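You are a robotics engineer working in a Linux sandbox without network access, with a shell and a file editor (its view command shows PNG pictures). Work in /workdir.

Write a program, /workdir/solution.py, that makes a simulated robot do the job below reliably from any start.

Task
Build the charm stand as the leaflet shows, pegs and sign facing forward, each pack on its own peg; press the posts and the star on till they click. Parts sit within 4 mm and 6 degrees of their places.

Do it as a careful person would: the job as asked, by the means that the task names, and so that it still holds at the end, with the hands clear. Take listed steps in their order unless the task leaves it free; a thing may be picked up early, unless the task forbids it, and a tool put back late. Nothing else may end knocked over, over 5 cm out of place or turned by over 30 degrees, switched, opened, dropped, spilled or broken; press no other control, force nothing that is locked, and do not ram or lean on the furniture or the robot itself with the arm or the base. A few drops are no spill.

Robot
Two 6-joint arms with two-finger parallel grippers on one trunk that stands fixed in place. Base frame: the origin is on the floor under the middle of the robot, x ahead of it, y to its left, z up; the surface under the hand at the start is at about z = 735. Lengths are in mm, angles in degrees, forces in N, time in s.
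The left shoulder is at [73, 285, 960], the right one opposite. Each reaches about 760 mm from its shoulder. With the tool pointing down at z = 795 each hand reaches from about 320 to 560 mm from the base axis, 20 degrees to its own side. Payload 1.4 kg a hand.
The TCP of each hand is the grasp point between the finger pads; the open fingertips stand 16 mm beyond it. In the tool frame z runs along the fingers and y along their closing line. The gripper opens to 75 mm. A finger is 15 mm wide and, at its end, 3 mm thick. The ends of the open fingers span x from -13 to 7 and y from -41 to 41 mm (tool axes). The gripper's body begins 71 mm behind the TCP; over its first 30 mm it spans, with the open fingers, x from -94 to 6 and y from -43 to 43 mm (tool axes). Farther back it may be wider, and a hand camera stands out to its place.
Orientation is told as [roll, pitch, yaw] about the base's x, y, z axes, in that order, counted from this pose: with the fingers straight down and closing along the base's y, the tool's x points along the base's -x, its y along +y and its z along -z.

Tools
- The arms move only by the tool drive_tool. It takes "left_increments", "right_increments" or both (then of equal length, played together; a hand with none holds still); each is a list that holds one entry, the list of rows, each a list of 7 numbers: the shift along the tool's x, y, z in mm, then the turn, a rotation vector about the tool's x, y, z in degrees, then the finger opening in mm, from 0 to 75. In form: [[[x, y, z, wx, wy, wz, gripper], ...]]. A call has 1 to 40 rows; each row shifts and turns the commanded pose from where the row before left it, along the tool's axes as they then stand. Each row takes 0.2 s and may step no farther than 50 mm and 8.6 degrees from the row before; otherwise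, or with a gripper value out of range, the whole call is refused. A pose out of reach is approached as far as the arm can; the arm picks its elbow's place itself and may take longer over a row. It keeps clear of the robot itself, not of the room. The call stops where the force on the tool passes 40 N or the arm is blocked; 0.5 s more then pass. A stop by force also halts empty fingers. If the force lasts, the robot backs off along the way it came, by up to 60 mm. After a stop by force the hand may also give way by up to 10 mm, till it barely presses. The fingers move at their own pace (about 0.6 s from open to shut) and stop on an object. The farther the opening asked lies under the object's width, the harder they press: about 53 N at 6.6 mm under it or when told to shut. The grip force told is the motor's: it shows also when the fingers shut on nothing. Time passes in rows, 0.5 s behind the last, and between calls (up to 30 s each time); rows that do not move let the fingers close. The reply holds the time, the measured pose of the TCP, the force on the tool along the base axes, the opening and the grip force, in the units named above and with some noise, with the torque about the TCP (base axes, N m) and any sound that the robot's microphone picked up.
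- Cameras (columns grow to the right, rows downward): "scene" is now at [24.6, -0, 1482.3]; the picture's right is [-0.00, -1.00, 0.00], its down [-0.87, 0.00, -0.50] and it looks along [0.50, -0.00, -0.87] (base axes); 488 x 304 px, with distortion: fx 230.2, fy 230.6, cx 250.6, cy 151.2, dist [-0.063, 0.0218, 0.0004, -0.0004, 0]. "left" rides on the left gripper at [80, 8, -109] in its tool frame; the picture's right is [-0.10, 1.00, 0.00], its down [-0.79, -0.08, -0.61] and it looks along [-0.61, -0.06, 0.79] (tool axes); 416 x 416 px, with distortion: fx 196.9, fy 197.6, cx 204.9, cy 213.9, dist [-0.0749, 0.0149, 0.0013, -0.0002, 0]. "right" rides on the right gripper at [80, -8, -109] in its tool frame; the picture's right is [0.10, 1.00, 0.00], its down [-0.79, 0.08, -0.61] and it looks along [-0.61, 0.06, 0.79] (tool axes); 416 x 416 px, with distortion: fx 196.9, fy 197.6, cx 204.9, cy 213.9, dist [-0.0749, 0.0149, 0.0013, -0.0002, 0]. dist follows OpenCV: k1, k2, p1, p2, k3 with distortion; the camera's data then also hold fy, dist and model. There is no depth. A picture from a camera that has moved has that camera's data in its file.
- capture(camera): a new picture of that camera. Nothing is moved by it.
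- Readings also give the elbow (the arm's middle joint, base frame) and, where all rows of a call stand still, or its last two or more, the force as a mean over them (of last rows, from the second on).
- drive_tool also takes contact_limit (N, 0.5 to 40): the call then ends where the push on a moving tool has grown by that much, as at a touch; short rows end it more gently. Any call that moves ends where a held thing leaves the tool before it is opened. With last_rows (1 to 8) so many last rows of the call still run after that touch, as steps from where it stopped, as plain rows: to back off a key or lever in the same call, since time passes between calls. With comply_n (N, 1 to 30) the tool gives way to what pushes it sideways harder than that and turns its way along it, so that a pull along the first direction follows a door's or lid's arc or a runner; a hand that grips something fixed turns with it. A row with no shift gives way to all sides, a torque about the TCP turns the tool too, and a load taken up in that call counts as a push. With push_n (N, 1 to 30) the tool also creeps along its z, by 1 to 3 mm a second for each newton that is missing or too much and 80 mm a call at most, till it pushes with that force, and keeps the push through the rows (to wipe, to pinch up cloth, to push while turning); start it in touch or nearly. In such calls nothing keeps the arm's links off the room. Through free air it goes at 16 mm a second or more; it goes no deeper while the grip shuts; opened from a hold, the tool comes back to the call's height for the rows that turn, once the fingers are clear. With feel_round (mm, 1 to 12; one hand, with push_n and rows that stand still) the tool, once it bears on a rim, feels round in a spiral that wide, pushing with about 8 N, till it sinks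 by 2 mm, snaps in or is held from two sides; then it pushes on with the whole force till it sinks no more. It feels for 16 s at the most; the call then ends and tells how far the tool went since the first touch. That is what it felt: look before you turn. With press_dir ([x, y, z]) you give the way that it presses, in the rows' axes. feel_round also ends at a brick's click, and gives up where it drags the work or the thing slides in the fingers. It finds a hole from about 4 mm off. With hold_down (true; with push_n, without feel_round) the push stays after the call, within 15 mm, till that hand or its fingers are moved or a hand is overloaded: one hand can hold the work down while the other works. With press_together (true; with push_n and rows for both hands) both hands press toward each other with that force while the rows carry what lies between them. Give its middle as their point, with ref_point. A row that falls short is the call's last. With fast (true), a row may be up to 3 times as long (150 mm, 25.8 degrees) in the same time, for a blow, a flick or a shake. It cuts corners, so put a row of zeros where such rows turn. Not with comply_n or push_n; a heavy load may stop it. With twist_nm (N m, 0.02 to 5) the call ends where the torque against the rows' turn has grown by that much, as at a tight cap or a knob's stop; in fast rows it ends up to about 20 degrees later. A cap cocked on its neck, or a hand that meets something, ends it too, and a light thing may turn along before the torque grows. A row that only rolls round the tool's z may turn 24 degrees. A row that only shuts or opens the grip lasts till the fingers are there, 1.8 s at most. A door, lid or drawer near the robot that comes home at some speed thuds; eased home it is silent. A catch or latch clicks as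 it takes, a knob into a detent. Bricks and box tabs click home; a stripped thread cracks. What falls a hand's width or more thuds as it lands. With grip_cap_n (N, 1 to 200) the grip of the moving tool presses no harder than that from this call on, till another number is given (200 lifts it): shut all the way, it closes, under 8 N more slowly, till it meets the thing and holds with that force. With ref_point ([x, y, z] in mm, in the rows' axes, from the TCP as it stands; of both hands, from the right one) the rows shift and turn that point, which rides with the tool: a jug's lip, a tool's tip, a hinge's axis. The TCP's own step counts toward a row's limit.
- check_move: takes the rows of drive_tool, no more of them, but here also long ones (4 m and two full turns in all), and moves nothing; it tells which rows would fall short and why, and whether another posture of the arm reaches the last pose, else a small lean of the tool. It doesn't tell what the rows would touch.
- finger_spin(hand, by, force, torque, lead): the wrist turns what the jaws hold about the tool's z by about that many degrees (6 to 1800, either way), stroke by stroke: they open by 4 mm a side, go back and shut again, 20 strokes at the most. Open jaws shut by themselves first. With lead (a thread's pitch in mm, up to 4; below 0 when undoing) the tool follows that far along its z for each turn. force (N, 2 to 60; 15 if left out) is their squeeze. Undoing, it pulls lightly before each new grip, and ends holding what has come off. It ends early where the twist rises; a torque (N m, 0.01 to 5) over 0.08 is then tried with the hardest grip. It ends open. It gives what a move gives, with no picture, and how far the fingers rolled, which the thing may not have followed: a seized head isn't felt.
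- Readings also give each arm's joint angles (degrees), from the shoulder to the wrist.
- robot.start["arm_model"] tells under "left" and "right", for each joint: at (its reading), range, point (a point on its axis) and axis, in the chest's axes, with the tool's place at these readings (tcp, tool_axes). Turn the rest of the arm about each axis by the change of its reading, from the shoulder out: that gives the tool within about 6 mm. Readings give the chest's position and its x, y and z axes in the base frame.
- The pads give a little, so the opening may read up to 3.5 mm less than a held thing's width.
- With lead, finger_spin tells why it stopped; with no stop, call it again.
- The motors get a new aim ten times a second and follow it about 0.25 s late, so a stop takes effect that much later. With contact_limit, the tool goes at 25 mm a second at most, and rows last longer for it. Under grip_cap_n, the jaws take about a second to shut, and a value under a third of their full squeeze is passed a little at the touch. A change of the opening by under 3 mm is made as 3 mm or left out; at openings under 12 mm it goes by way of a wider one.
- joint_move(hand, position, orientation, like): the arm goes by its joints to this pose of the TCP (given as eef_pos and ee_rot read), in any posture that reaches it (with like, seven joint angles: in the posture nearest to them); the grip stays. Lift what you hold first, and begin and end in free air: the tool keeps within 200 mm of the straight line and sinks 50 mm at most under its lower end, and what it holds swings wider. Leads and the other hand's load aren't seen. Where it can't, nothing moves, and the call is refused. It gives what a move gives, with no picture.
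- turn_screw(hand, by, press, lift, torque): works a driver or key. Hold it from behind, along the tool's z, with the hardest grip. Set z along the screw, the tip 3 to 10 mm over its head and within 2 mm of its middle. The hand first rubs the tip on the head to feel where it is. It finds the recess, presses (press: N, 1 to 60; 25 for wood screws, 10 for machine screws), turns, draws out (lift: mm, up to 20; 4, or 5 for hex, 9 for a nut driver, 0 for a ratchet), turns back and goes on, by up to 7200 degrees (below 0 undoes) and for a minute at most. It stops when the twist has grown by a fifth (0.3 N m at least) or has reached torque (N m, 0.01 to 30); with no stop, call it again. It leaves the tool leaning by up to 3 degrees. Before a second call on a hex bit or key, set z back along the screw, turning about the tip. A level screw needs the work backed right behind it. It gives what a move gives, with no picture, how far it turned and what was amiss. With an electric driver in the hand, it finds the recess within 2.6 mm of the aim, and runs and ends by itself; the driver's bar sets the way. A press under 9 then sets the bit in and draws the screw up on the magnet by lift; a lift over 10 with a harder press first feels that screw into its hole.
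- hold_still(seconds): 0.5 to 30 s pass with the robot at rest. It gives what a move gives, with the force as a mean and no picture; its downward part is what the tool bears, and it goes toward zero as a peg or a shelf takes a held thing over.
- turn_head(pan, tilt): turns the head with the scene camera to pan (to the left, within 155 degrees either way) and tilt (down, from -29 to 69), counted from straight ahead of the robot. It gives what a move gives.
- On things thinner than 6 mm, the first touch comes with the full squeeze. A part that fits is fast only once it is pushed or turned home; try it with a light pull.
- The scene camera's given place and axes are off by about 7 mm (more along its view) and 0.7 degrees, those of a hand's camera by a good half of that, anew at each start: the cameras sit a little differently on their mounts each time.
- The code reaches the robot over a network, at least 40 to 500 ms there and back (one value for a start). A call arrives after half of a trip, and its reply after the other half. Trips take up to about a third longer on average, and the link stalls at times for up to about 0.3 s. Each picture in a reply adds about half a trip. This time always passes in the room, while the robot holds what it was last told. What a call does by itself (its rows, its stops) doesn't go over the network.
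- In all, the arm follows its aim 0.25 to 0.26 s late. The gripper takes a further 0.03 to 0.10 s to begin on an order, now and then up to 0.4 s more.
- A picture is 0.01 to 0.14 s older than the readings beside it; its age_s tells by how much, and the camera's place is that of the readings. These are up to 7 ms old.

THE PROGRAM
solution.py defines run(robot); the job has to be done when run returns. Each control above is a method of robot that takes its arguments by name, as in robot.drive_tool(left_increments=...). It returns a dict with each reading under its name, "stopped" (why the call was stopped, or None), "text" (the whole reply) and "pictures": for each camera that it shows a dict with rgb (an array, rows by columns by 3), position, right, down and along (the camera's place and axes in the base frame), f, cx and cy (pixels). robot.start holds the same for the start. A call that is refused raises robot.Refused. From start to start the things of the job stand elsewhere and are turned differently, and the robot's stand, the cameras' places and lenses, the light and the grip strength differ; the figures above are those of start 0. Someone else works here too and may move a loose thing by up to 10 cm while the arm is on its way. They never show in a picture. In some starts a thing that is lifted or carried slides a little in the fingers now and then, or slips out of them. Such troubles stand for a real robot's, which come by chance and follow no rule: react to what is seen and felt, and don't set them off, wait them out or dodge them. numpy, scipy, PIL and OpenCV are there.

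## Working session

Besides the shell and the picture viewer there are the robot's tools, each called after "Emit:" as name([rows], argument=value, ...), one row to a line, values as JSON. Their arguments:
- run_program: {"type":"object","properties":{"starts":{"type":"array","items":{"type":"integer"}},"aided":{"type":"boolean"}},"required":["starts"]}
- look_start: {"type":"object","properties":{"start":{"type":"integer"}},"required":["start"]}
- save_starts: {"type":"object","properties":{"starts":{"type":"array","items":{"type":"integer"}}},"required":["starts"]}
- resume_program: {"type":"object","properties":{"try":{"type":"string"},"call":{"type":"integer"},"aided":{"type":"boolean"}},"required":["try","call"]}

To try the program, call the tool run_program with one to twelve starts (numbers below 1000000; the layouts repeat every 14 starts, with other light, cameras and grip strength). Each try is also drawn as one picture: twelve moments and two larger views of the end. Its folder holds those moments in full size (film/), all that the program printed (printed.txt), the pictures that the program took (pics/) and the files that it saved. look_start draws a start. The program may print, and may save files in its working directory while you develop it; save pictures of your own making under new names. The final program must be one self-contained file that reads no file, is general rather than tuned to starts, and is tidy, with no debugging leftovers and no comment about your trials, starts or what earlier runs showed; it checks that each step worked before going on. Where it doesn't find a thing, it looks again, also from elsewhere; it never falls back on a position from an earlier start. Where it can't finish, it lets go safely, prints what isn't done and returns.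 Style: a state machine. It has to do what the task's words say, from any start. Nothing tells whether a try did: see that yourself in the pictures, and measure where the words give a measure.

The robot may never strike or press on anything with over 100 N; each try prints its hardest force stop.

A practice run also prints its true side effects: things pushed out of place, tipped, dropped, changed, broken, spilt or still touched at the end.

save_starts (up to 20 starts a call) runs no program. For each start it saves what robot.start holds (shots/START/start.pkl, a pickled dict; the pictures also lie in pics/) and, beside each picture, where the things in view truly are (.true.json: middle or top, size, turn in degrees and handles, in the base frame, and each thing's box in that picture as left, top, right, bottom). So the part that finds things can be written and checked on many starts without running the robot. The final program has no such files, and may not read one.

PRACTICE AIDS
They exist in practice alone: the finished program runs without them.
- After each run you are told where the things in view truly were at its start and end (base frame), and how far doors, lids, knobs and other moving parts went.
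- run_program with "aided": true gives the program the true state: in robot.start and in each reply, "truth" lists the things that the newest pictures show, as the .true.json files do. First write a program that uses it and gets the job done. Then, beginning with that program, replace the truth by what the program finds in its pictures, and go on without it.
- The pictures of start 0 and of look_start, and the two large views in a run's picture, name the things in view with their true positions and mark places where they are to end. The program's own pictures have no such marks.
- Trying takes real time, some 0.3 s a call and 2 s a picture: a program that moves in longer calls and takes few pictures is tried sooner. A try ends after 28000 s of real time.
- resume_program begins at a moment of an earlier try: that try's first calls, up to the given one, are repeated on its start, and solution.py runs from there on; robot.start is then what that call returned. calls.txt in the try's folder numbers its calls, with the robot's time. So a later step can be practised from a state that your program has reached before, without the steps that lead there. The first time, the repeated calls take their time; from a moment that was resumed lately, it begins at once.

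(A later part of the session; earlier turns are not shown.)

View /workdir/tmp/a.png

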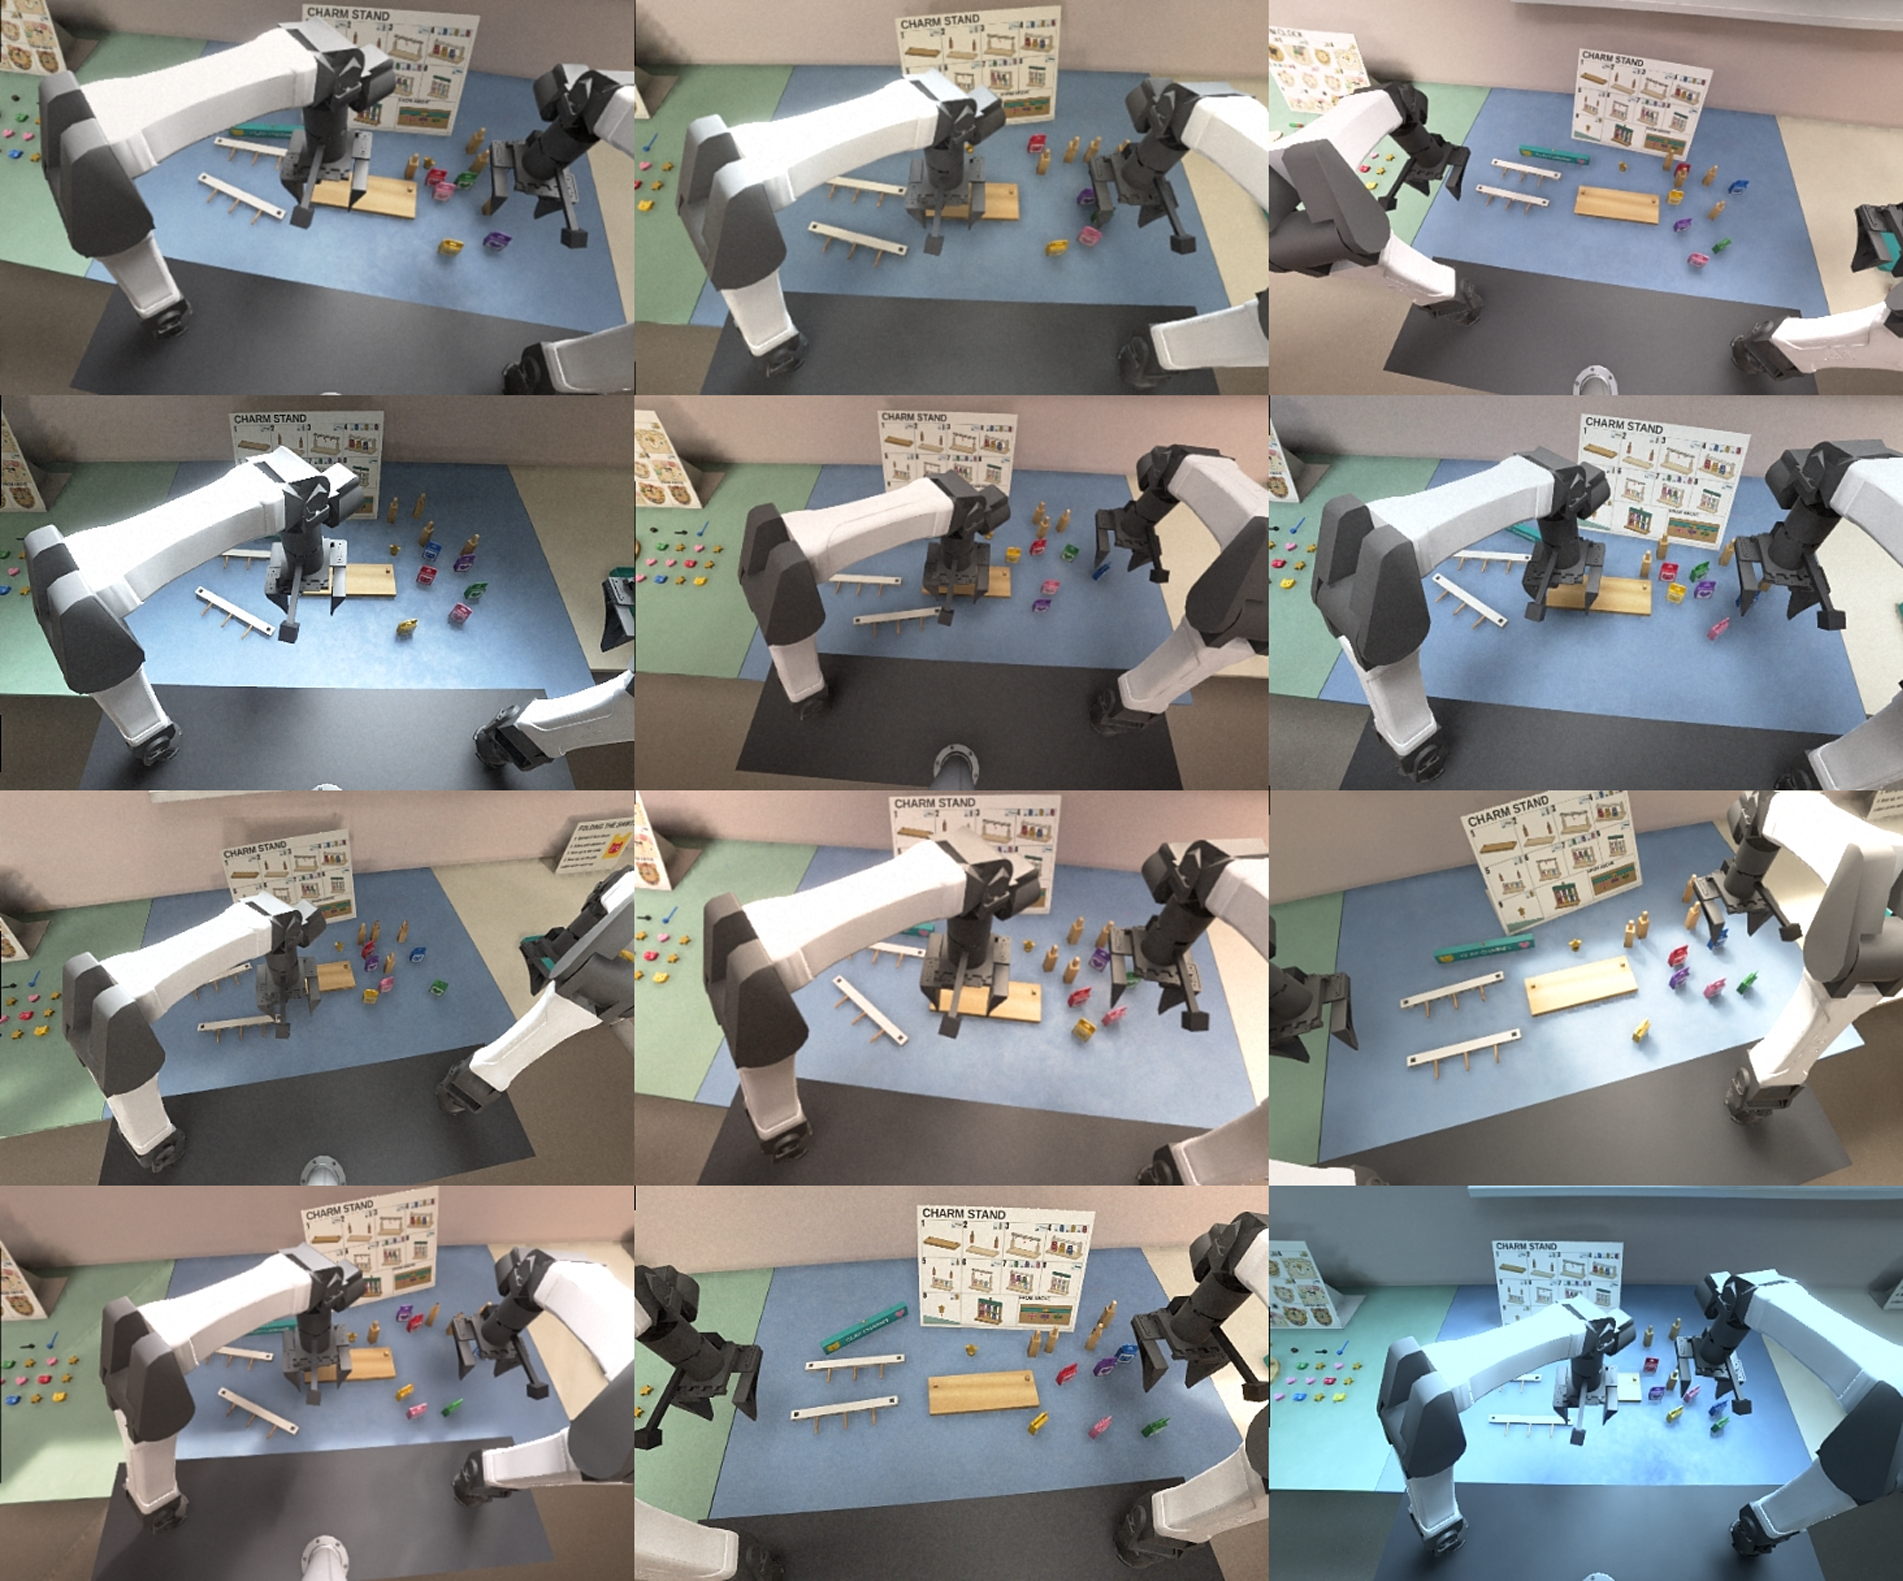

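```bash
cd /workdir; cat > dev/base0.py <<'E'
import numpy as np, cv2, pickle, os, time
from scipy.spatial.transform import Rotation as Rot
R0=np.diag([-1.,1,-1])
def rpy(r,p,y): return Rot.from_euler('xyz',[r,p,y],degrees=True).as_matrix()@R0
def to_rpy(R): return Rot.from_matrix(R@R0.T).as_euler('xyz',degrees=True)
class Bot:
    def __init__(s,robot):
        s.r=robot; s.last=robot.start; s.grip={'left':75,'right':75}; s.log=[]
    def pose(s,h): return np.array(s.last[h+'_eef_pos']),rpy(*s.last[h+'_ee_rot'])
    def rows(s,p0,Ra,p1,Rb,g,step=40,rstep=8):
        rv=Rot.from_matrix(Ra.T@Rb).as_rotvec()
        n=int(max(1,np.ceil(np.linalg.norm(p1-p0)/step),np.ceil(np.degrees(np.linalg.norm(rv))/rstep)))
        out=[];R=Ra
        for i in range(n):
            out.append(list(R.T@(p1-p0)/n)+list(np.degrees(rv)/n)+[g]); R=R@Rot.from_rotvec(rv/n).as_matrix()
        return [[float(x) for x in r] for r in out]
    def drive(s,h,rows,**k):
        s.last=s.r.drive_tool(**{h+'_increments':[rows]},**k); s.log.append(s.last); return s.last
    def go(s,h,p,R,g=None,**k):
        if g is not None: s.grip[h]=g
        p0,Ra=s.pose(h)
        o=s.drive(h,s.rows(p0,Ra,np.array(p,float),R,s.grip[h]),**k)
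        print(h,'go',np.round(p,1),np.round(to_rpy(R),1),'->',o[h+'_eef_pos'],o[h+'_ee_rot'],o[h+'_wrist_force'],o[h+'_joint angles'],o['stopped'],list(o.get('pictures',{})),o['time'])
        return o
    def cap(s,c):
        o=s.r.capture(camera=c); s.log.append(o); return o
E
cat dev/base0.py > solution.py; cat >> solution.py <<'E'
def run(robot):
    b=Bot(robot)
    print(os.getcwd(), os.listdir('.'), os.path.exists('/workdir/dev'))
    print([a for a in dir(robot) if not a.startswith('_')])
    o=b.go('left',[330,100,1000],rpy(0,0,0)); print(o['text']); print(o.keys())
    o=b.drive('left',[[0,0,0,0,0,0,75]]);print(o['text'])
    o=b.drive('left',[[0,0,0,0,0,0,75]]);print(o['text'])
    o=b.drive('left',[[0,0,0,0,0,0,75]]);print(o['text'])
    b.go('left',[330,400,1000],rpy(0,0,0))
    o=b.cap('scene'); print(o['text']); print(o.keys()); print(o.get('truth'))
    b.go('right',[400,-150,950],rpy(0,-30,0))
    b.go('right',[560,-100,900],rpy(0,-40,0)); b.cap('right')
    b.go('right',[620,-100,900],rpy(0,-40,0)); b.cap('right')
    b.go('right',[620,-100,960],rpy(0,-40,0)); b.cap('right')
    b.go('right',[620,-160,960],rpy(0,-40,0)); b.cap('right')
    b.go('right',[620,-40,960],rpy(0,-40,0)); b.cap('right')
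    b.go('right',[620,-40,860],rpy(0,-30,0)); b.cap('right')
    o=robot.check_move(right_increments=[[[0,0,300,0,0,0,75]]]); print(o)
    pickle.dump(b.log,open('log.pkl','wb'))
E
```

```text
(no output)
```

Emit:
run_program(starts=[0], aided=true)

```text
start 0: the program ran to its end; ended at 19 s after 20 calls; force stops 0; side effects: none; picture: runs/003_start0/film.png
truly, at the start (base frame, mm): peg rail middle [325.0, 214.0, 742.0], turned -68.0 degrees; red bear pack middle [459.0, -271.0, 768.0], turned -91.0 degrees; yellow bear pack middle [305.0, -247.0, 768.0], turned -98.0 degrees; blue bear pack middle [512.0, -401.0, 768.0], turned -89.0 degrees; peg rail middle [497.0, 219.0, 742.0], turned -83.0 degrees; pink heart pack middle [346.0, -306.0, 768.0], turned -122.0 degrees; purple heart pack middle [409.0, -320.0, 768.0], turned -82.0 degrees; green heart pack middle [283.0, -402.0, 768.0], turned -86.0 degrees; header sign middle [626.0, 154.0, 757.0], turned -98.0 degrees; square post middle [616.0, -239.0, 782.0], turned -112.0 degrees; square post middle [550.0, -289.0, 782.0], turned -54.0 degrees; square post middle [683.0, -296.0, 782.0], turned -125.0 degrees; square post middle [593.0, -505.0, 782.0], turned -97.0 degrees; star topper middle [552.0, -218.0, 754.0], turned -63.0 degrees; stand foot middle [433.0, -100.0, 751.0], turned -90.0 degrees
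truly, at the end (base frame, mm): peg rail middle [325.0, 214.0, 742.0], turned -68.0 degrees; red bear pack middle [459.0, -271.0, 768.0], turned -91.0 degrees; yellow bear pack middle [305.0, -247.0, 768.0], turned -98.0 degrees; blue bear pack middle [512.0, -401.0, 768.0], turned -89.0 degrees; peg rail middle [497.0, 219.0, 742.0], turned -83.0 degrees; pink heart pack middle [346.0, -306.0, 768.0], turned -122.0 degrees; purple heart pack middle [409.0, -320.0, 768.0], turned -82.0 degrees; green heart pack middle [283.0, -402.0, 768.0], turned -86.0 degrees; header sign middle [626.0, 154.0, 757.0], turned -98.0 degrees; square post middle [616.0, -239.0, 782.0], turned -112.0 degrees; square post middle [550.0, -289.0, 782.0], turned -54.0 degrees; square post middle [683.0, -296.0, 782.0], turned -125.0 degrees; square post middle [593.0, -505.0, 782.0], turned -97.0 degrees; star topper middle [552.0, -218.0, 754.0], turned -63.0 degrees; leaflet middle [801.0, -30.0, 868.0], turned -92.0 degrees; stand foot middle [433.0, -100.0, 751.0], turned -90.0 degrees
ight hand would fall short': "row 1 (row 1: the arm can't take that pose from this posture; short by 290.0 mm and 0.0 degrees; no clear posture reaches the last pose from here)", 'truth': [{'name': 'peg rail', 'centre': [325.0, 214.0, 742.0], 'size': [250.0, 64.0, 14.0], 'yaw': -68.0, 'tilt': 0, 'foot_top_z': [735.0, 749.0]}, {'name': 'red bear pack', 'centre': [459.0, -271.0, 768.0], 'size': [40.0, 18.0, 66.0], 'yaw': -91.0, 'tilt': 0, 'foot_top_z': [735.0, 801.0]}, {'name': 'yellow bear pack', 'centre': [305.0, -247.0, 768.0], 'size': [40.0, 18.0, 66.0], 'yaw': -98.0, 'tilt': 0, 'foot_top_z': [735.0, 801.0]}, {'name': 'blue bear pack', 'centre': [512.0, -401.0, 768.0], 'size': [40.0, 18.0, 66.0], 'yaw':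 -89.0, 'tilt': 0, 'foot_top_z': [735.0, 801.0]}, {'name': 'peg rail', 'centre': [497.0, 219.0, 742.0], 'size': [250.0, 64.0, 14.0], 'yaw': -83.0, 'tilt': 0, 'foot_top_z': [735.0, 749.0]}, {'name': 'pink heart pack', 'centre': [346.0, -306.0, 768.0], 'size': [40.0, 18.0, 66.0], 'yaw': -122.0, 'tilt': 0, 'foot_top_z': [735.0, 801.0]}, {'name': 'purple heart pack', 'centre': [409.0, -320.0, 768.0], 'size': [40.0, 18.0, 66.0], 'yaw': -82.0, 'tilt': 0, 'foot_top_z': [735.0, 801.0]}, {'name': 'green heart pack', 'centre': [283.0, -402.0, 768.0], 'size': [40.0, 18.0, 66.0], 'yaw': -86.0, 'tilt': 0, 'foot_top_z': [735.0, 801.0]}, {'name': 'header sign', 'centre': [626.0, 154.0, 757.0], 'size': [250.0, 20.0, 44.0], 'yaw': -98.0, 'tilt': 0, 'foot_top_z': [735.0, 779.0]}, {'name': 'square post', 'centre': [616.0, -239.0, 782.0], 'size': [22.0, 22.0, 94.0], 'yaw': -112.0, 'tilt': 0, 'foot_top_z': [735.0, 829.0]}, {'name': 'square post', 'centre': [550.0, -289.0, 782.0], 'size': [22.0, 22.0, 94.0], 'yaw': -54.0, 'tilt': 0, 'foot_top_z': [735.0, 829.0]}, {'name': 'square post', 'centre': [683.0, -296.0, 782.0], 'size': [22.0, 22.0, 94.0], 'yaw': -125.0, 'tilt': 0, 'foot_top_z': [735.0, 829.0]}, {'name': 'square post', 'centre': [593.0, -505.0, 782.0], 'size': [22.0, 22.0, 94.0], 'yaw': -97.0, 'tilt': 0, 'foot_top_z': [735.0, 829.0]}, {'name': 'star topper', 'centre': [552.0, -218.0, 754.0], 'size': [32.0, 20.0, 39.0], 'yaw': -63.0, 'tilt': 0, 'foot_top_z': [735.0, 773.0]}, {'name': 'leaflet', 'centre': [801.0, -30.0, 868.0], 'size': [420.0, 193.0, 265.0], 'yaw': -92.0, 'tilt': 0, 'foot_top_z': [735.0, 1000.0]}, {'name': 'stand foot', 'centre': [433.0, -100.0, 751.0], 'size': [260.0, 100.0, 32.0], 'yaw': -90.0, 'tilt': 0, 'foot_top_z': [735.0, 767.0]}], 'pictures': {}}
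```

```bash
cd /workdir; ls -R runs/003_start0; cut -c1-420 runs/003_start0/printed.txt | head -120; cat runs/003_start0/calls.txt | cut -c1-200
```

```text
runs/003_start0:
calls.txt
film
film.png
log.pkl
pics
printed.txt
solution.py

runs/003_start0/film:
00_0s.png
01_0s.png
02_6s.png
03_6s.png
04_7s.png
05_7s.png
06_12s.png
07_12s.png
08_18s.png
09_18s.png
10_19s.png
11_19s.png

runs/003_start0/pics:
000_left.json
000_left.png
000_right.json
000_right.png
000_scene.json
000_scene.png
007_scene.json
007_scene.png
010_right.json
010_right.png
013_right.json
013_right.png
015_right.json
015_right.png
017_right.json
017_right.png
019_right.json
019_right.png
022_right.json
022_right.png
/workdir/runs/003_start0 ['.link', 'solution.py', 'printed.txt', 'pics'] True
['Refused', 'start']
left go [ 330  100 1000] [0. 0. 0.] -> [332.0, 97.3, 996.8] [0.0, -1.0, 1.3] [-0.3, 0.7, -1.0] [32.8, 22.6, 0.0, 73.4, 83.2, 90.5, 34.1] None [] 1.2
time: 1.2
left_eef_pos: [332.0, 97.3, 996.8]
left_ee_rot: [0.0, -1.0, 1.3]
left_wrist_force: [-0.3, 0.7, -1.0]
left_ft_torque: [-0.05, 0.01, 0.06]
left_gripper_width: 75.0
left_grip_force: 0.0
left_joint angles: [32.8, 22.6, 0.0, 73.4, 83.2, 90.5, 34.1]
left_elbow: [161.8, 234.2, 1204.1]
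right_eef_pos: [239.8, -314.0, 953.7]
right_ee_rot: [-0.3, 0.6, 0.5]
right_wrist_force: [0.1, 0.3, -1.2]
right_ft_torque: [-0.02, -0.02, -0.01]
right_gripper_width: 75.0
right_grip_force: 0.0
right_joint angles: [-3.2, -9.7, 0.0, 119.5, 70.7, 90.4, -3.7]
right_elbow: [35.9, -299.1, 1220.1]
left joints allow a turn about the tool's z of: [160.0, -80.0]
chest position: [0.1, 0.1, 959.8]
chest axes: [[1.0, 0.0, 0.0], [0.0, 1.0, 0.0], [0.0, 0.0, 1.0]]
head pan, tilt: [0.0, 60.1]
dict_keys(['stopped', 'text', 'time', 'left_eef_pos', 'left_ee_rot', 'left_wrist_force', 'left_ft_torque', 'left_gripper_width', 'left_grip_force', 'left_joint angles', 'left_elbow', 'right_eef_pos', 'right_ee_rot', 'right_wrist_force', 'right_ft_torque', 'right_gripper_width', 'right_grip_force', 'right_joint angles', 'right_elbow', "left joints allow a turn about the tool's z of", 'chest position', 'chest axes', 'h
time: 2.2
left_eef_pos: [330.0, 100.1, 998.3]
left_ee_rot: [0.3, -0.4, 0.5]
left_wrist_force: [-0.6, 0.2, -1.4]
left_mean force: [-0.68, 0.5, -1.45]
left_ft_torque: [-0.01, -0.03, 0.07]
left_gripper_width: 75.0
left_grip_force: 0.0
left_joint angles: [32.6, 22.6, 0.0, 73.1, 84.1, 90.5, 33.1]
left_elbow: [161.8, 234.2, 1204.1]
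right_eef_pos: [239.8, -314.0, 953.7]
right_ee_rot: [-0.3, 0.6, 0.5]
right_wrist_force: [0.3, 0.2, -0.6]
right_mean force: [0.16, 0.24, 0.29]
right_ft_torque: [0.02, -0.02, -0.02]
right_gripper_width: 75.0
right_grip_force: 0.1
right_joint angles: [-3.2, -9.7, 0.0, 119.5, 70.7, 90.4, -3.7]
right_elbow: [35.9, -299.1, 1220.1]
left joints allow a turn about the tool's z of: [160.0, -80.0]
chest position: [0.1, 0.1, 959.8]
chest axes: [[1.0, 0.0, 0.0], [0.0, 1.0, 0.0], [0.0, 0.0, 1.0]]
head pan, tilt: [0.0, 60.1]
time: 3.1
left_eef_pos: [330.0, 100.1, 998.3]
left_ee_rot: [0.3, -0.4, 0.5]
left_wrist_force: [-0.6, 0.7, -0.3]
left_mean force: [-0.83, 0.4, -0.96]
left_ft_torque: [-0.01, -0.04, 0.04]
left_gripper_width: 75.0
left_grip_force: 0.1
left_joint angles: [32.6, 22.6, 0.0, 73.1, 84.1, 90.5, 33.1]
left_elbow: [161.8, 234.2, 1204.1]
right_eef_pos: [239.8, -314.0, 953.7]
right_ee_rot: [-0.3, 0.6, 0.5]
right_wrist_force: [0.7, -0.2, 0.1]
right_mean force: [0.16, 0.0, 0.14]
right_ft_torque: [0.0, 0.0, 0.0]
right_gripper_width: 75.0
right_grip_force: 0.1
right_joint angles: [-3.2, -9.7, 0.0, 119.5, 70.7, 90.4, -3.7]
right_elbow: [35.9, -299.1, 1220.1]
left joints allow a turn about the tool's z of: [160.0, -80.0]
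chest position: [0.1, 0.1, 959.8]
chest axes: [[1.0, 0.0, 0.0], [0.0, 1.0, 0.0], [0.0, 0.0, 1.0]]
head pan, tilt: [0.0, 60.1]
time: 4.1
left_eef_pos: [330.1, 100.1, 998.4]
left_ee_rot: [0.3, -0.4, 0.5]
left_wrist_force: [-1.2, 0.4, -1.0]
left_mean force: [-0.48, 0.28, -0.74]
left_ft_torque: [0.0, -0.09, 0.05]
left_gripper_width: 75.0
left_grip_force: 0.1
left_joint angles: [32.6, 22.6, 0.0, 73.1, 84.1, 90.5, 33.1]
left_elbow: [161.8, 234.2, 1204.1]
right_eef_pos: [239.8, -314.0, 953.7]
right_ee_rot: [-0.3, 0.6, 0.5]
right_wrist_force: [0.5, 0.7, 0.1]
right_mean force: [-0.16, 0.2, 0.0]
right_ft_torque: [0.0, -0.02, 0.03]
right_gripper_width: 75.0
right_grip_force: 0.0
right_joint angles: [-3.2, -9.7, 0.0, 119.5, 70.7, 90.4, -3.7]
right_elbow: [35.9, -299.1, 1220.1]
left joints allow a turn about the tool's z of: [160.0, -80.0]
chest position: [0.1, 0.1, 959.8]
chest axes: [[1.0, 0.0, 0.0], [0.0, 1.0, 0.0], [0.0, 0.0, 1.0]]
head pan, tilt: [0.0, 60.1]
left go [ 330  400 1000] [0. 0. 0.] -> [331.3, 399.7, 999.3] [0.2, 0.2, 1.1] [-1.9, 0.2, -0.5] [-17.6, 13.2, 0.0, 85.5, 81.5, 90.2, -16.5] None [] 6.4
taken
dict_keys(['stopped', 'text', 'taken', 'truth', 'pictures'])
[{'name': 'peg rail', 'centre': [325.0, 214.0, 742.0], 'size': [250.0, 64.0, 14.0], 'yaw': -68.0, 'tilt': 0, 'foot_top_z': [735.0, 749.0]}, {'name': 'red bear pack', 'centre': [459.0, -271.0, 768.0], 'size': [40.0, 18.0, 66.0], 'yaw': -91.0, 'tilt': 0, 'foot_top_z': [735.0, 801.0]}, {'name': 'yellow bear pack', 'centre': [305.0, -247.0, 768.0], 'size': [40.0, 18.0, 66.0], 'yaw': -98.0, 'tilt': 0, 'foot_top_z': [735.0
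right go [ 400 -150  950] [  0. -30.   0.] -> [393.8, -150.3, 947.4] [0.0, -28.2, 1.1] [-0.8, -0.3, -0.1] [26.9, 6.2, 0.0, 106.9, 41.1, 101.9, 23.1] None [] 8.7
right go [ 560 -100  900] [  0. -40.   0.] -> [566.3, -101.7, 906.6] [0.6, -41.0, -1.3] [-2.2, -1.2, -0.4] [24.7, 37.5, 0.0, 77.8, 26.5, 106.2, 20.2] None [] 10.6
right go [ 620 -100  900] [  0. -40.   0.] -> [627.0, -98.9, 908.7] [0.4, -42.9, -1.2] [-3.0, -1.2, -0.5] [22.5, 51.3, 0.0, 54.4, 33.8, 105.6, 17.8] None [] 12.1
right go [ 620 -100  960] [  0. -40.   0.] -> [627.7, -97.2, 960.2] [0.4, -40.6, -0.2] [-2.5, -0.8, 0.4] [22.3, 59.2, 0.0, 26.7, 55.7, 104.0, 17.4] None [] 13.6
right go [ 620 -160  960] [  0. -40.   0.] -> [606.7, -165.7, 953.6] [-1.7, -36.7, 0.6] [2.1, -0.2, 0.9] [16.0, 45.6, 0.0, 51.6, 47.5, 100.8, 12.5] None [] 15.1
right go [620 -40 960] [  0. -40.   0.] -> [621.4, -70.4, 963.2] [1.1, -40.9, 1.3] [-0.2, -0.2, 0.7] [24.8, 64.2, 0.0, 16.2, 60.9, 104.1, 18.1] None [] 16.8
right go [620 -40 860] [  0. -30.   0.] -> [610.5, -72.8, 935.0] [-1.1, -36.4, 1.6] [-0.3, -0.7, -0.8] [25.2, 65.2, 0.0, 18.8, 62.3, 104.8, 19.4] None [] 18.4
{'stopped': None, 'text': "right hand would fall short: row 1 (row 1: the arm can't take that pose from this posture; short by 290.0 mm and 0.0 degrees; no clear posture reaches the last pose from here)", 'right hand would fall short': "row 1 (row 1: the arm can't take that pose from this posture; short by 290.0 mm and 0.0 degrees; no clear posture reaches the last pose from here)", 'truth': [{'name': 'peg rail', 'ce
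1 1.2 s drive_tool
2 2.2 s drive_tool
3 3.1 s drive_tool
4 4.1 s drive_tool
5 6.4 s drive_tool
6 6.7 s capture
7 8.7 s drive_tool
8 10.6 s drive_tool
9 10.8 s capture
10 12.1 s drive_tool
11 12.3 s capture
12 13.6 s drive_tool
13 13.8 s capture
14 15.1 s drive_tool
15 15.3 s capture
16 16.8 s drive_tool
17 17.1 s capture
18 18.4 s drive_tool
19 18.6 s capture
20 19.0 s check_move
```

View /workdir/runs/003_start0/film.png

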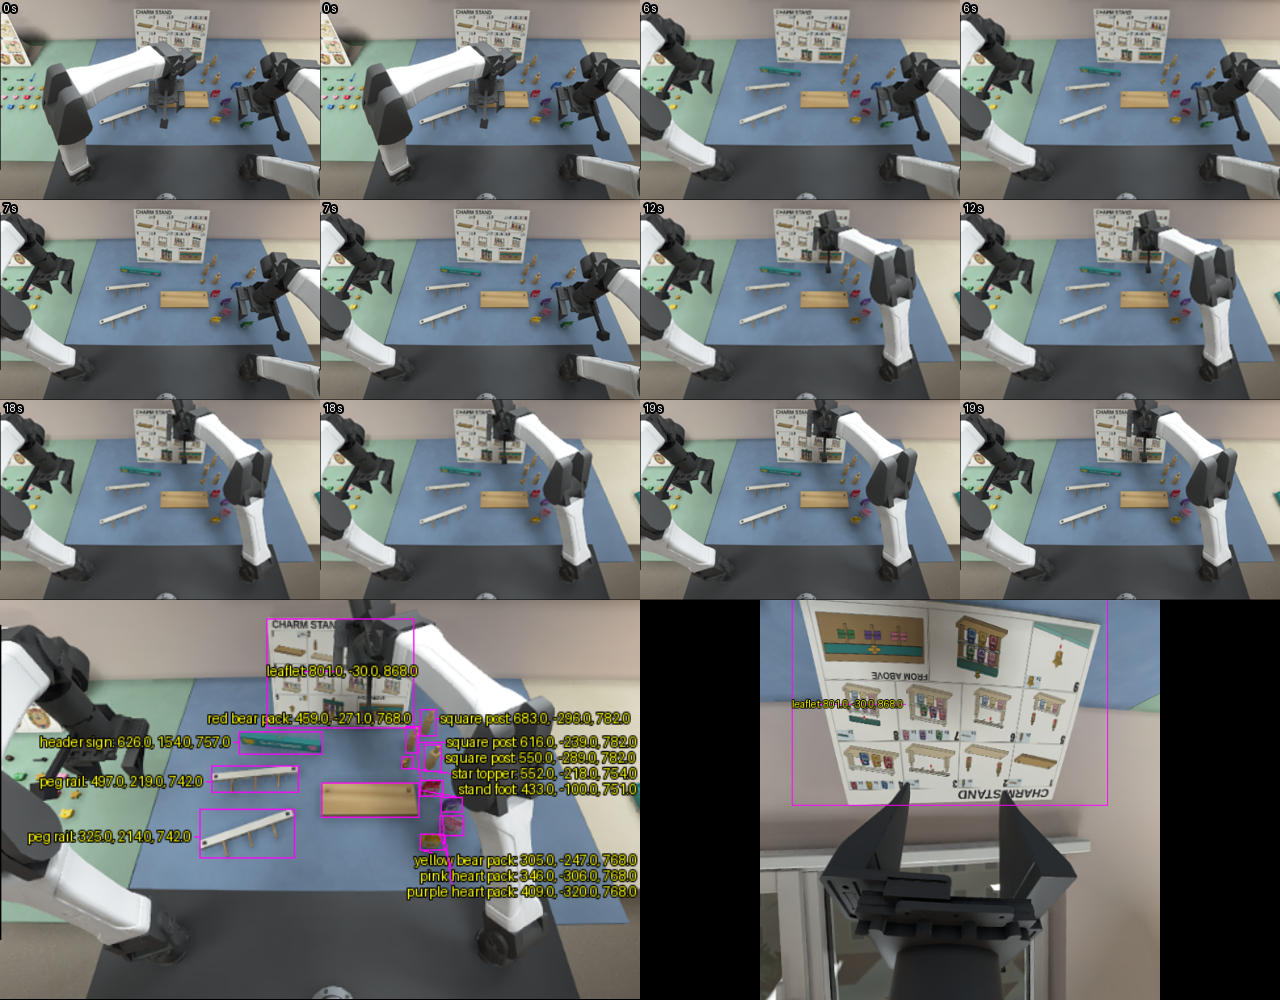

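```bash
cd /workdir; python3 - <<'E'
import cv2,numpy as np
ims=[cv2.imread(f'runs/003_start0/pics/{n}_right.png')[::-1,::-1][170:416,30:400] for n in ['015','022']]
cv2.imwrite('tmp/a.png',cv2.resize(np.vstack(ims),None,fx=3.6,fy=3.6,interpolation=cv2.INTER_CUBIC))
E
```

```text
(no output)
```

View /workdir/tmp/a.png

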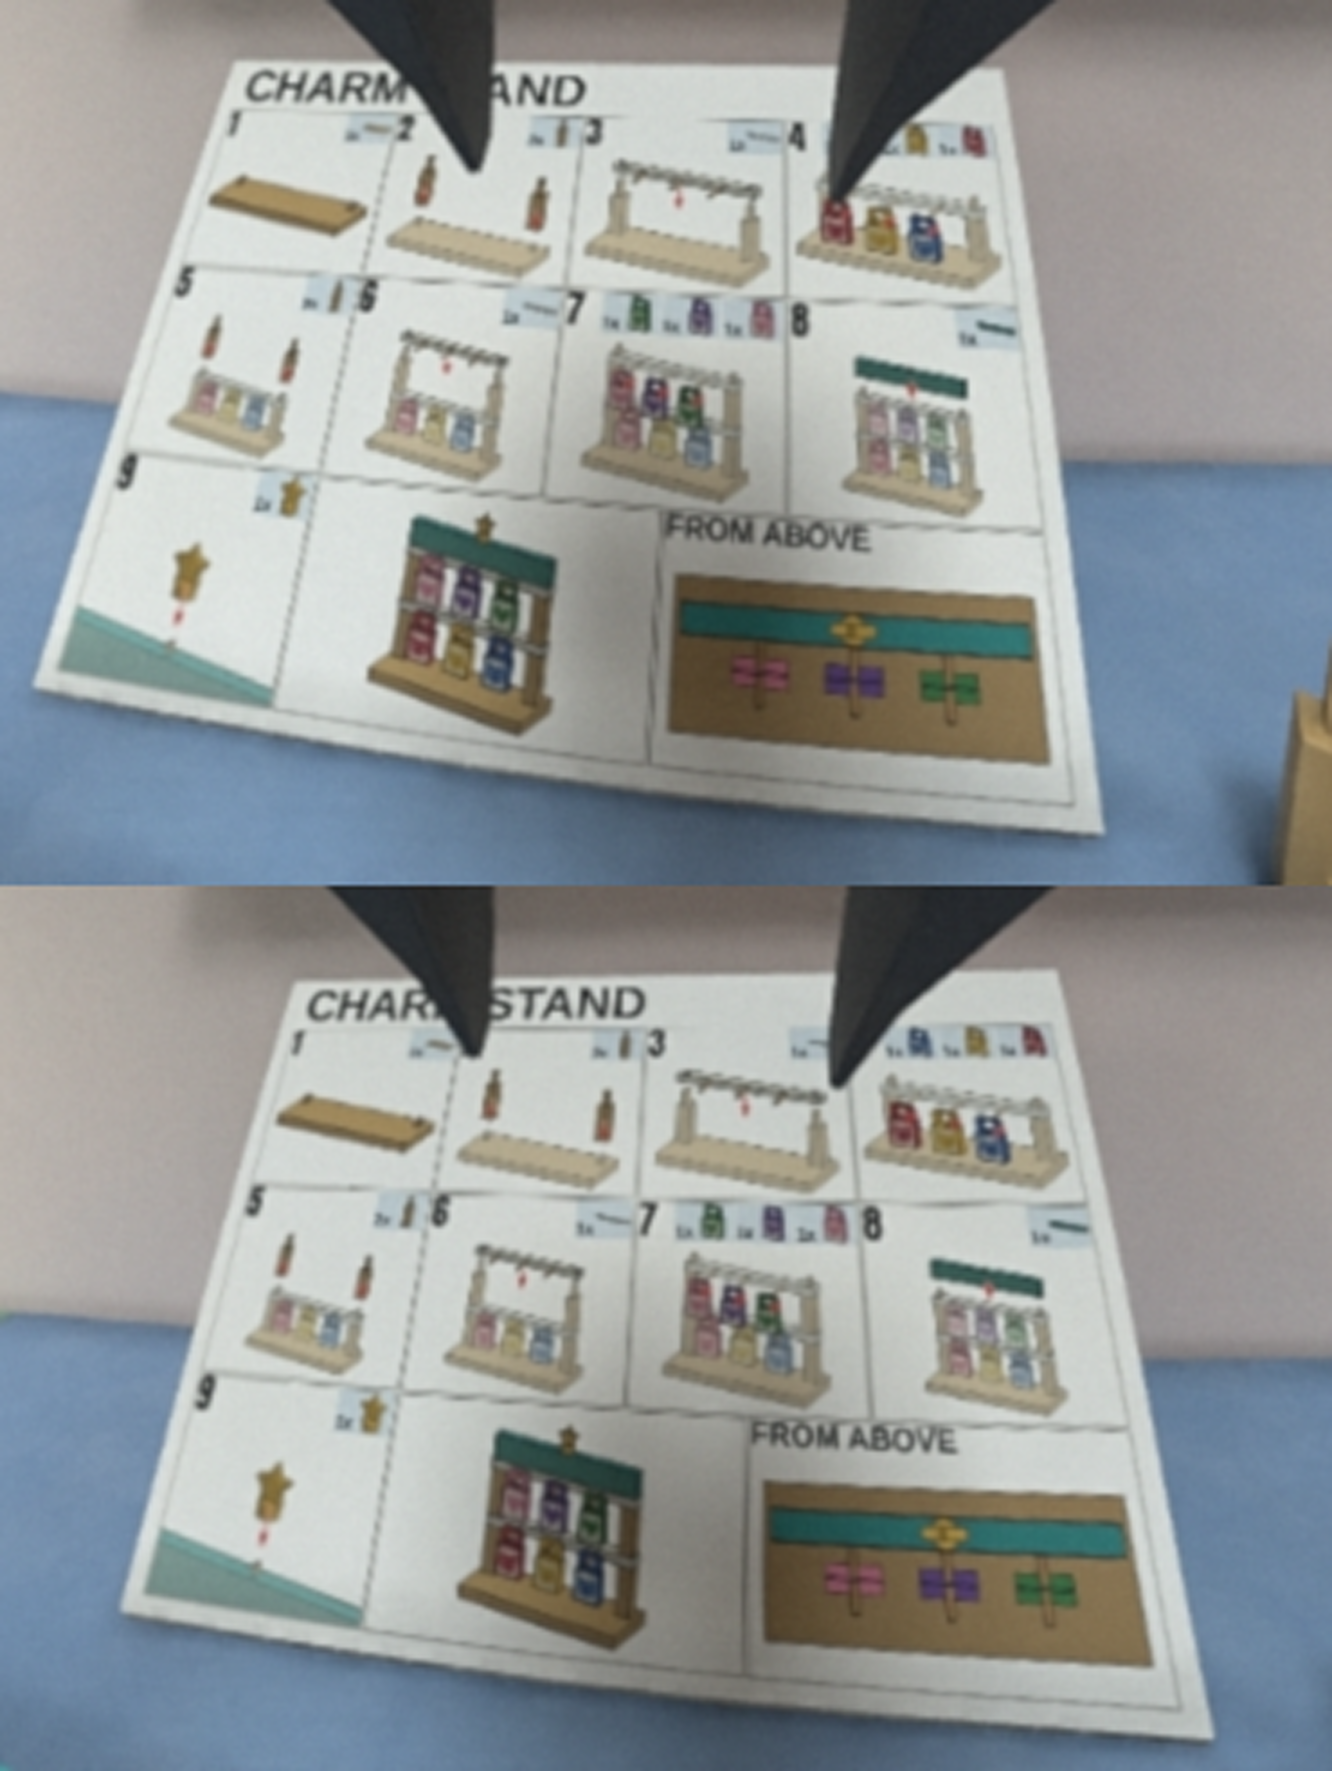

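```bash
cd /workdir; cat > dev/kin0.py <<'E'
import pickle,numpy as np,sys
sys.path.insert(0,'dev')
from base0 import *
np.set_printoptions(precision=3,suppress=True,linewidth=150)
def zero_model(m):
    idx=[0,1,3,4,5,6]
    P=np.array(m['point'])[idx];A=np.array(m['axis'])[idx];A/=np.linalg.norm(A,axis=1)[:,None]
    at=np.array(m['at'])[idx]; q=np.array([0,0,90,0,90,0.])
    R=np.eye(3);t=np.zeros(3);Ps=[];As=[]
    for i in range(6):
        Ps.append(R@P[i]+t);As.append(R@A[i])
        Ri=Rot.from_rotvec(A[i]*np.radians(q[i]-at[i])).as_matrix()
        t=t+R@(P[i]-Ri@P[i]);R=R@Ri
    return np.array(Ps),np.array(As),R@np.array(m['tcp'])+t,R@np.array(m['tool_axes']).T
for s in [0,1,4]:
    st=pickle.load(open(f'shots/{s}/start.pkl','rb'))
    for h in ['left','right']:
        P,A,t,R=zero_model(st['arm_model'][h]); print(s,h,st[h+'_eef_pos'],st[h+'_ee_rot']); print(np.hstack([P,A])); print(t,R.ravel())
for s in range(14):
    st=pickle.load(open(f'shots/{s}/start.pkl','rb'))
    print(s,st['left_eef_pos'],st['left_ee_rot'],st['right_eef_pos'],st['right_ee_rot'],st['chest position'],st['head pan, tilt'],[ (round(p['f']),round(p['cx']),round(p['cy'])) for p in st['pictures'].values()])
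    for h in ['left','right']:
        p=st['pictures'][h];R=rpy(*st[h+'_ee_rot'])
        if s<4:print('    ',R.T@(p['position']-st[h+'_eef_pos']),R.T@p['along'],R.T@p['right'],p['dist'])
E
python3 dev/kin0.py
```

```text
0 left [274.8, 5.0, 954.4] [-0.1, -0.6, -0.6]
[[ 60.    300.    -40.9     0.      0.     -1.   ]
 [ 79.99  299.97    0.      0.      1.      0.   ]
 [ 80.056 299.98  263.996   0.      1.      0.   ]
 [325.007 299.905 324.03    0.      1.      0.   ]
 [399.047 299.993 363.511   0.     -0.      1.   ]
 [434.311 299.921 323.998  -1.      0.      0.   ]]
[565.333 299.908 280.045] [-0.  0.  1. -0.  1. -0. -1. -0. -0.]
0 right [239.9, -314.0, 953.7] [-0.3, 0.6, 0.5]
[[  60.    -300.     -40.9      0.       0.       1.   ]
 [  80.03  -299.982    0.      -0.       1.       0.   ]
 [  79.991 -299.963  263.973   -0.       1.       0.   ]
 [ 325.028 -299.958  324.06    -0.       1.       0.   ]
 [ 399.059 -299.994  363.522    0.       0.      -1.   ]
 [ 434.334 -300.002  324.003    1.      -0.       0.   ]]
[ 565.373 -300.007  280.077] [ 0. -0.  1. -0.  1. -0. -1. -0.  0.]
1 left [273.0, -17.3, 954.8] [-0.5, -0.1, -0.4]
[[ 60.    300.    -40.9     0.      0.     -1.   ]
 [ 79.975 300.01   -0.      0.      1.      0.   ]
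 [ 80.025 299.963 263.98    0.      1.     -0.   ]
 [325.003 299.942 323.998   0.      1.     -0.   ]
 [399.009 299.975 363.522  -0.      0.      1.   ]
 [434.307 300.021 324.017  -1.      0.     -0.   ]]
[565.327 299.974 279.972] [ 0.  0.  1. -0.  1. -0. -1. -0.  0.]
1 right [257.7, -339.1, 997.8] [-0.5, -0.2, 0.5]
[[  60.    -300.     -40.9      0.       0.       1.   ]
 [  80.026 -299.929   -0.       0.       1.       0.   ]
 [  80.001 -299.928  263.992    0.       1.       0.   ]
 [ 325.054 -300.022  324.029    0.       1.      -0.   ]
 [ 399.054 -300.011  363.524   -0.       0.      -1.   ]
 [ 434.356 -299.99   324.016    1.      -0.      -0.   ]]
[ 565.394 -300.067  279.907] [-0.  0.  1. -0.  1. -0. -1. -0. -0.]
4 left [290.2, 410.7, 953.5] [0.3, 0.6, 0.4]
[[ 60.    300.    -40.9     0.      0.     -1.   ]
 [ 80.018 299.935  -0.      0.      1.      0.   ]
 [ 79.946 299.938 263.967   0.      1.      0.   ]
 [324.975 299.966 324.006   0.      1.      0.   ]
 [398.968 299.966 363.491  -0.      0.      1.   ]
 [434.28  300.01  324.029  -1.     -0.     -0.   ]]
[565.241 300.009 280.079] [ 0.  0.  1.  0.  1.  0. -1.  0.  0.]
4 right [219.3, -501.8, 1007.2] [-0.5, 0.1, -0.7]
[[  60.    -300.     -40.9      0.       0.       1.   ]
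 [  80.012 -299.921   -0.      -0.       1.       0.   ]
 [  80.022 -300.016  263.994   -0.       1.      -0.   ]
 [ 325.025 -299.914  323.921   -0.       1.       0.   ]
 [ 399.019 -300.037  363.441    0.       0.      -1.   ]
 [ 434.227 -300.017  323.88     1.      -0.      -0.   ]]
[ 565.295 -299.996  279.88 ] [-0. -0.  1.  0.  1. -0. -1.  0. -0.]
0 [274.8, 5.0, 954.4] [-0.1, -0.6, -0.6] [239.9, -314.0, 953.7] [-0.3, 0.6, 0.5] [0.1, 0.1, 959.8] [0.0, 60.1] [(230, 251, 151), (197, 205, 214), (197, 205, 214)]
     [  79.828    6.76  -110.154] [-0.61  -0.061  0.79 ] [-0.097  0.995  0.002] [-0.075  0.015  0.001 -0.     0.   ]
     [  80.814   -8.972 -108.214] [-0.61   0.057  0.79 ] [0.097 0.995 0.003] [-0.075  0.015  0.001 -0.     0.   ]
1 [273.0, -17.3, 954.8] [-0.5, -0.1, -0.4] [257.7, -339.1, 997.8] [-0.5, -0.2, 0.5] [-0.0, 0.0, 960.2] [-5.2, 61.9] [(262, 251, 151), (197, 205, 214), (197, 205, 214)]
     [  80.77     7.575 -110.011] [-0.609 -0.06   0.791] [-0.098  0.995 -0.001] [-0.075  0.015  0.001 -0.     0.   ]
     [  80.886   -8.142 -108.916] [-0.609  0.061  0.791] [ 0.098  0.995 -0.001] [-0.075  0.015  0.001 -0.     0.   ]
2 [267.4, 65.3, 994.5] [0.1, -0.6, -0.6] [327.4, -264.3, 954.0] [-0.3, -0.4, 0.4] [-0.1, -0.1, 959.7] [10.0, 61.6] [(254, 251, 151), (197, 205, 214), (197, 205, 214)]
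     [  80.63     7.136 -109.938] [-0.61  -0.059  0.79 ] [-0.095  0.995  0.001] [-0.075  0.015  0.001 -0.     0.   ]
     [  81.096   -7.898 -108.729] [-0.611  0.061  0.79 ] [0.1   0.995 0.001] [-0.075  0.015  0.001 -0.     0.   ]
3 [271.5, 30.5, 954.8] [-0.7, 0.0, -0.6] [285.2, -276.7, 954.1] [-0.4, -0.4, 0.4] [-0.2, -0.1, 960.0] [2.5, 61.1] [(257, 251, 151), (197, 205, 214), (197, 205, 214)]
     [  80.496    7.414 -109.999] [-0.609 -0.06   0.791] [-0.098  0.995 -0.001] [-0.075  0.015  0.001 -0.     0.   ]
     [  81.096   -8.087 -108.615] [-0.61   0.059  0.79 ] [0.097 0.995 0.001] [-0.075  0.015  0.001 -0.     0.   ]
4 [290.2, 410.7, 953.5] [0.3, 0.6, 0.4] [219.3, -501.8, 1007.2] [-0.5, 0.1, -0.7] [-0.1, -0.1, 959.9] [8.3, 59.5] [(205, 251, 151), (197, 205, 214), (197, 205, 214)]
5 [269.3, 43.9, 999.8] [-0.7, 0.0, -0.5] [201.2, -517.5, 990.3] [-0.4, 0.1, -0.6] [-0.0, -0.0, 960.0] [0.8, 59.7] [(243, 251, 151), (197, 205, 214), (197, 205, 214)]
6 [274.4, 21.2, 954.2] [-0.1, -0.6, -0.5] [373.1, -334.4, 954.4] [-0.6, -0.4, 0.6] [0.1, -0.2, 959.9] [3.6, 63.0] [(216, 251, 151), (197, 205, 214), (197, 205, 214)]
7 [319.9, 96.2, 954.8] [-0.6, -0.1, -0.5] [317.0, -235.6, 999.0] [0.5, -0.2, 0.4] [-0.2, 0.1, 960.0] [4.5, 57.4] [(264, 251, 151), (197, 205, 214), (197, 205, 214)]
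8 [274.1, 14.3, 954.5] [-0.2, -0.4, -0.6] [235.9, -601.3, 955.1] [-0.5, 0.0, -0.6] [0.0, 0.0, 960.0] [-9.0, 59.9] [(207, 251, 151), (197, 205, 214), (197, 205, 214)]
9 [271.0, 34.9, 997.9] [-0.6, 0.0, -0.5] [314.7, -241.6, 992.0] [-0.3, -0.4, 0.4] [0.0, 0.0, 960.0] [7.3, 59.5] [(271, 251, 151), (197, 205, 214), (197, 205, 214)]
10 [312.7, 349.8, 950.9] [0.3, 0.6, 0.7] [346.5, -383.9, 954.2] [-0.5, -0.3, 0.5] [-0.0, -0.1, 959.8] [-15.0, 61.1] [(268, 251, 151), (197, 205, 214), (197, 205, 214)]
11 [272.3, -15.3, 955.3] [-0.7, 0.1, -0.7] [275.8, -345.1, 954.0] [-0.5, -0.2, 0.5] [0.1, -0.2, 959.9] [-4.4, 62.9] [(222, 251, 151), (197, 205, 214), (197, 205, 214)]
12 [312.0, 357.9, 954.1] [0.2, 0.6, 0.5] [286.9, -386.6, 992.3] [-0.5, -0.2, 0.5] [0.1, -0.1, 959.9] [-5.2, 59.7] [(267, 251, 151), (197, 205, 214), (197, 205, 214)]
13 [274.0, 22.1, 954.5] [-0.2, -0.6, -0.7] [327.8, -220.7, 978.8] [0.5, -0.3, 0.4] [-0.1, -0.2, 960.0] [1.2, 57.6] [(212, 251, 151), (197, 205, 214), (197, 205, 214)]
```

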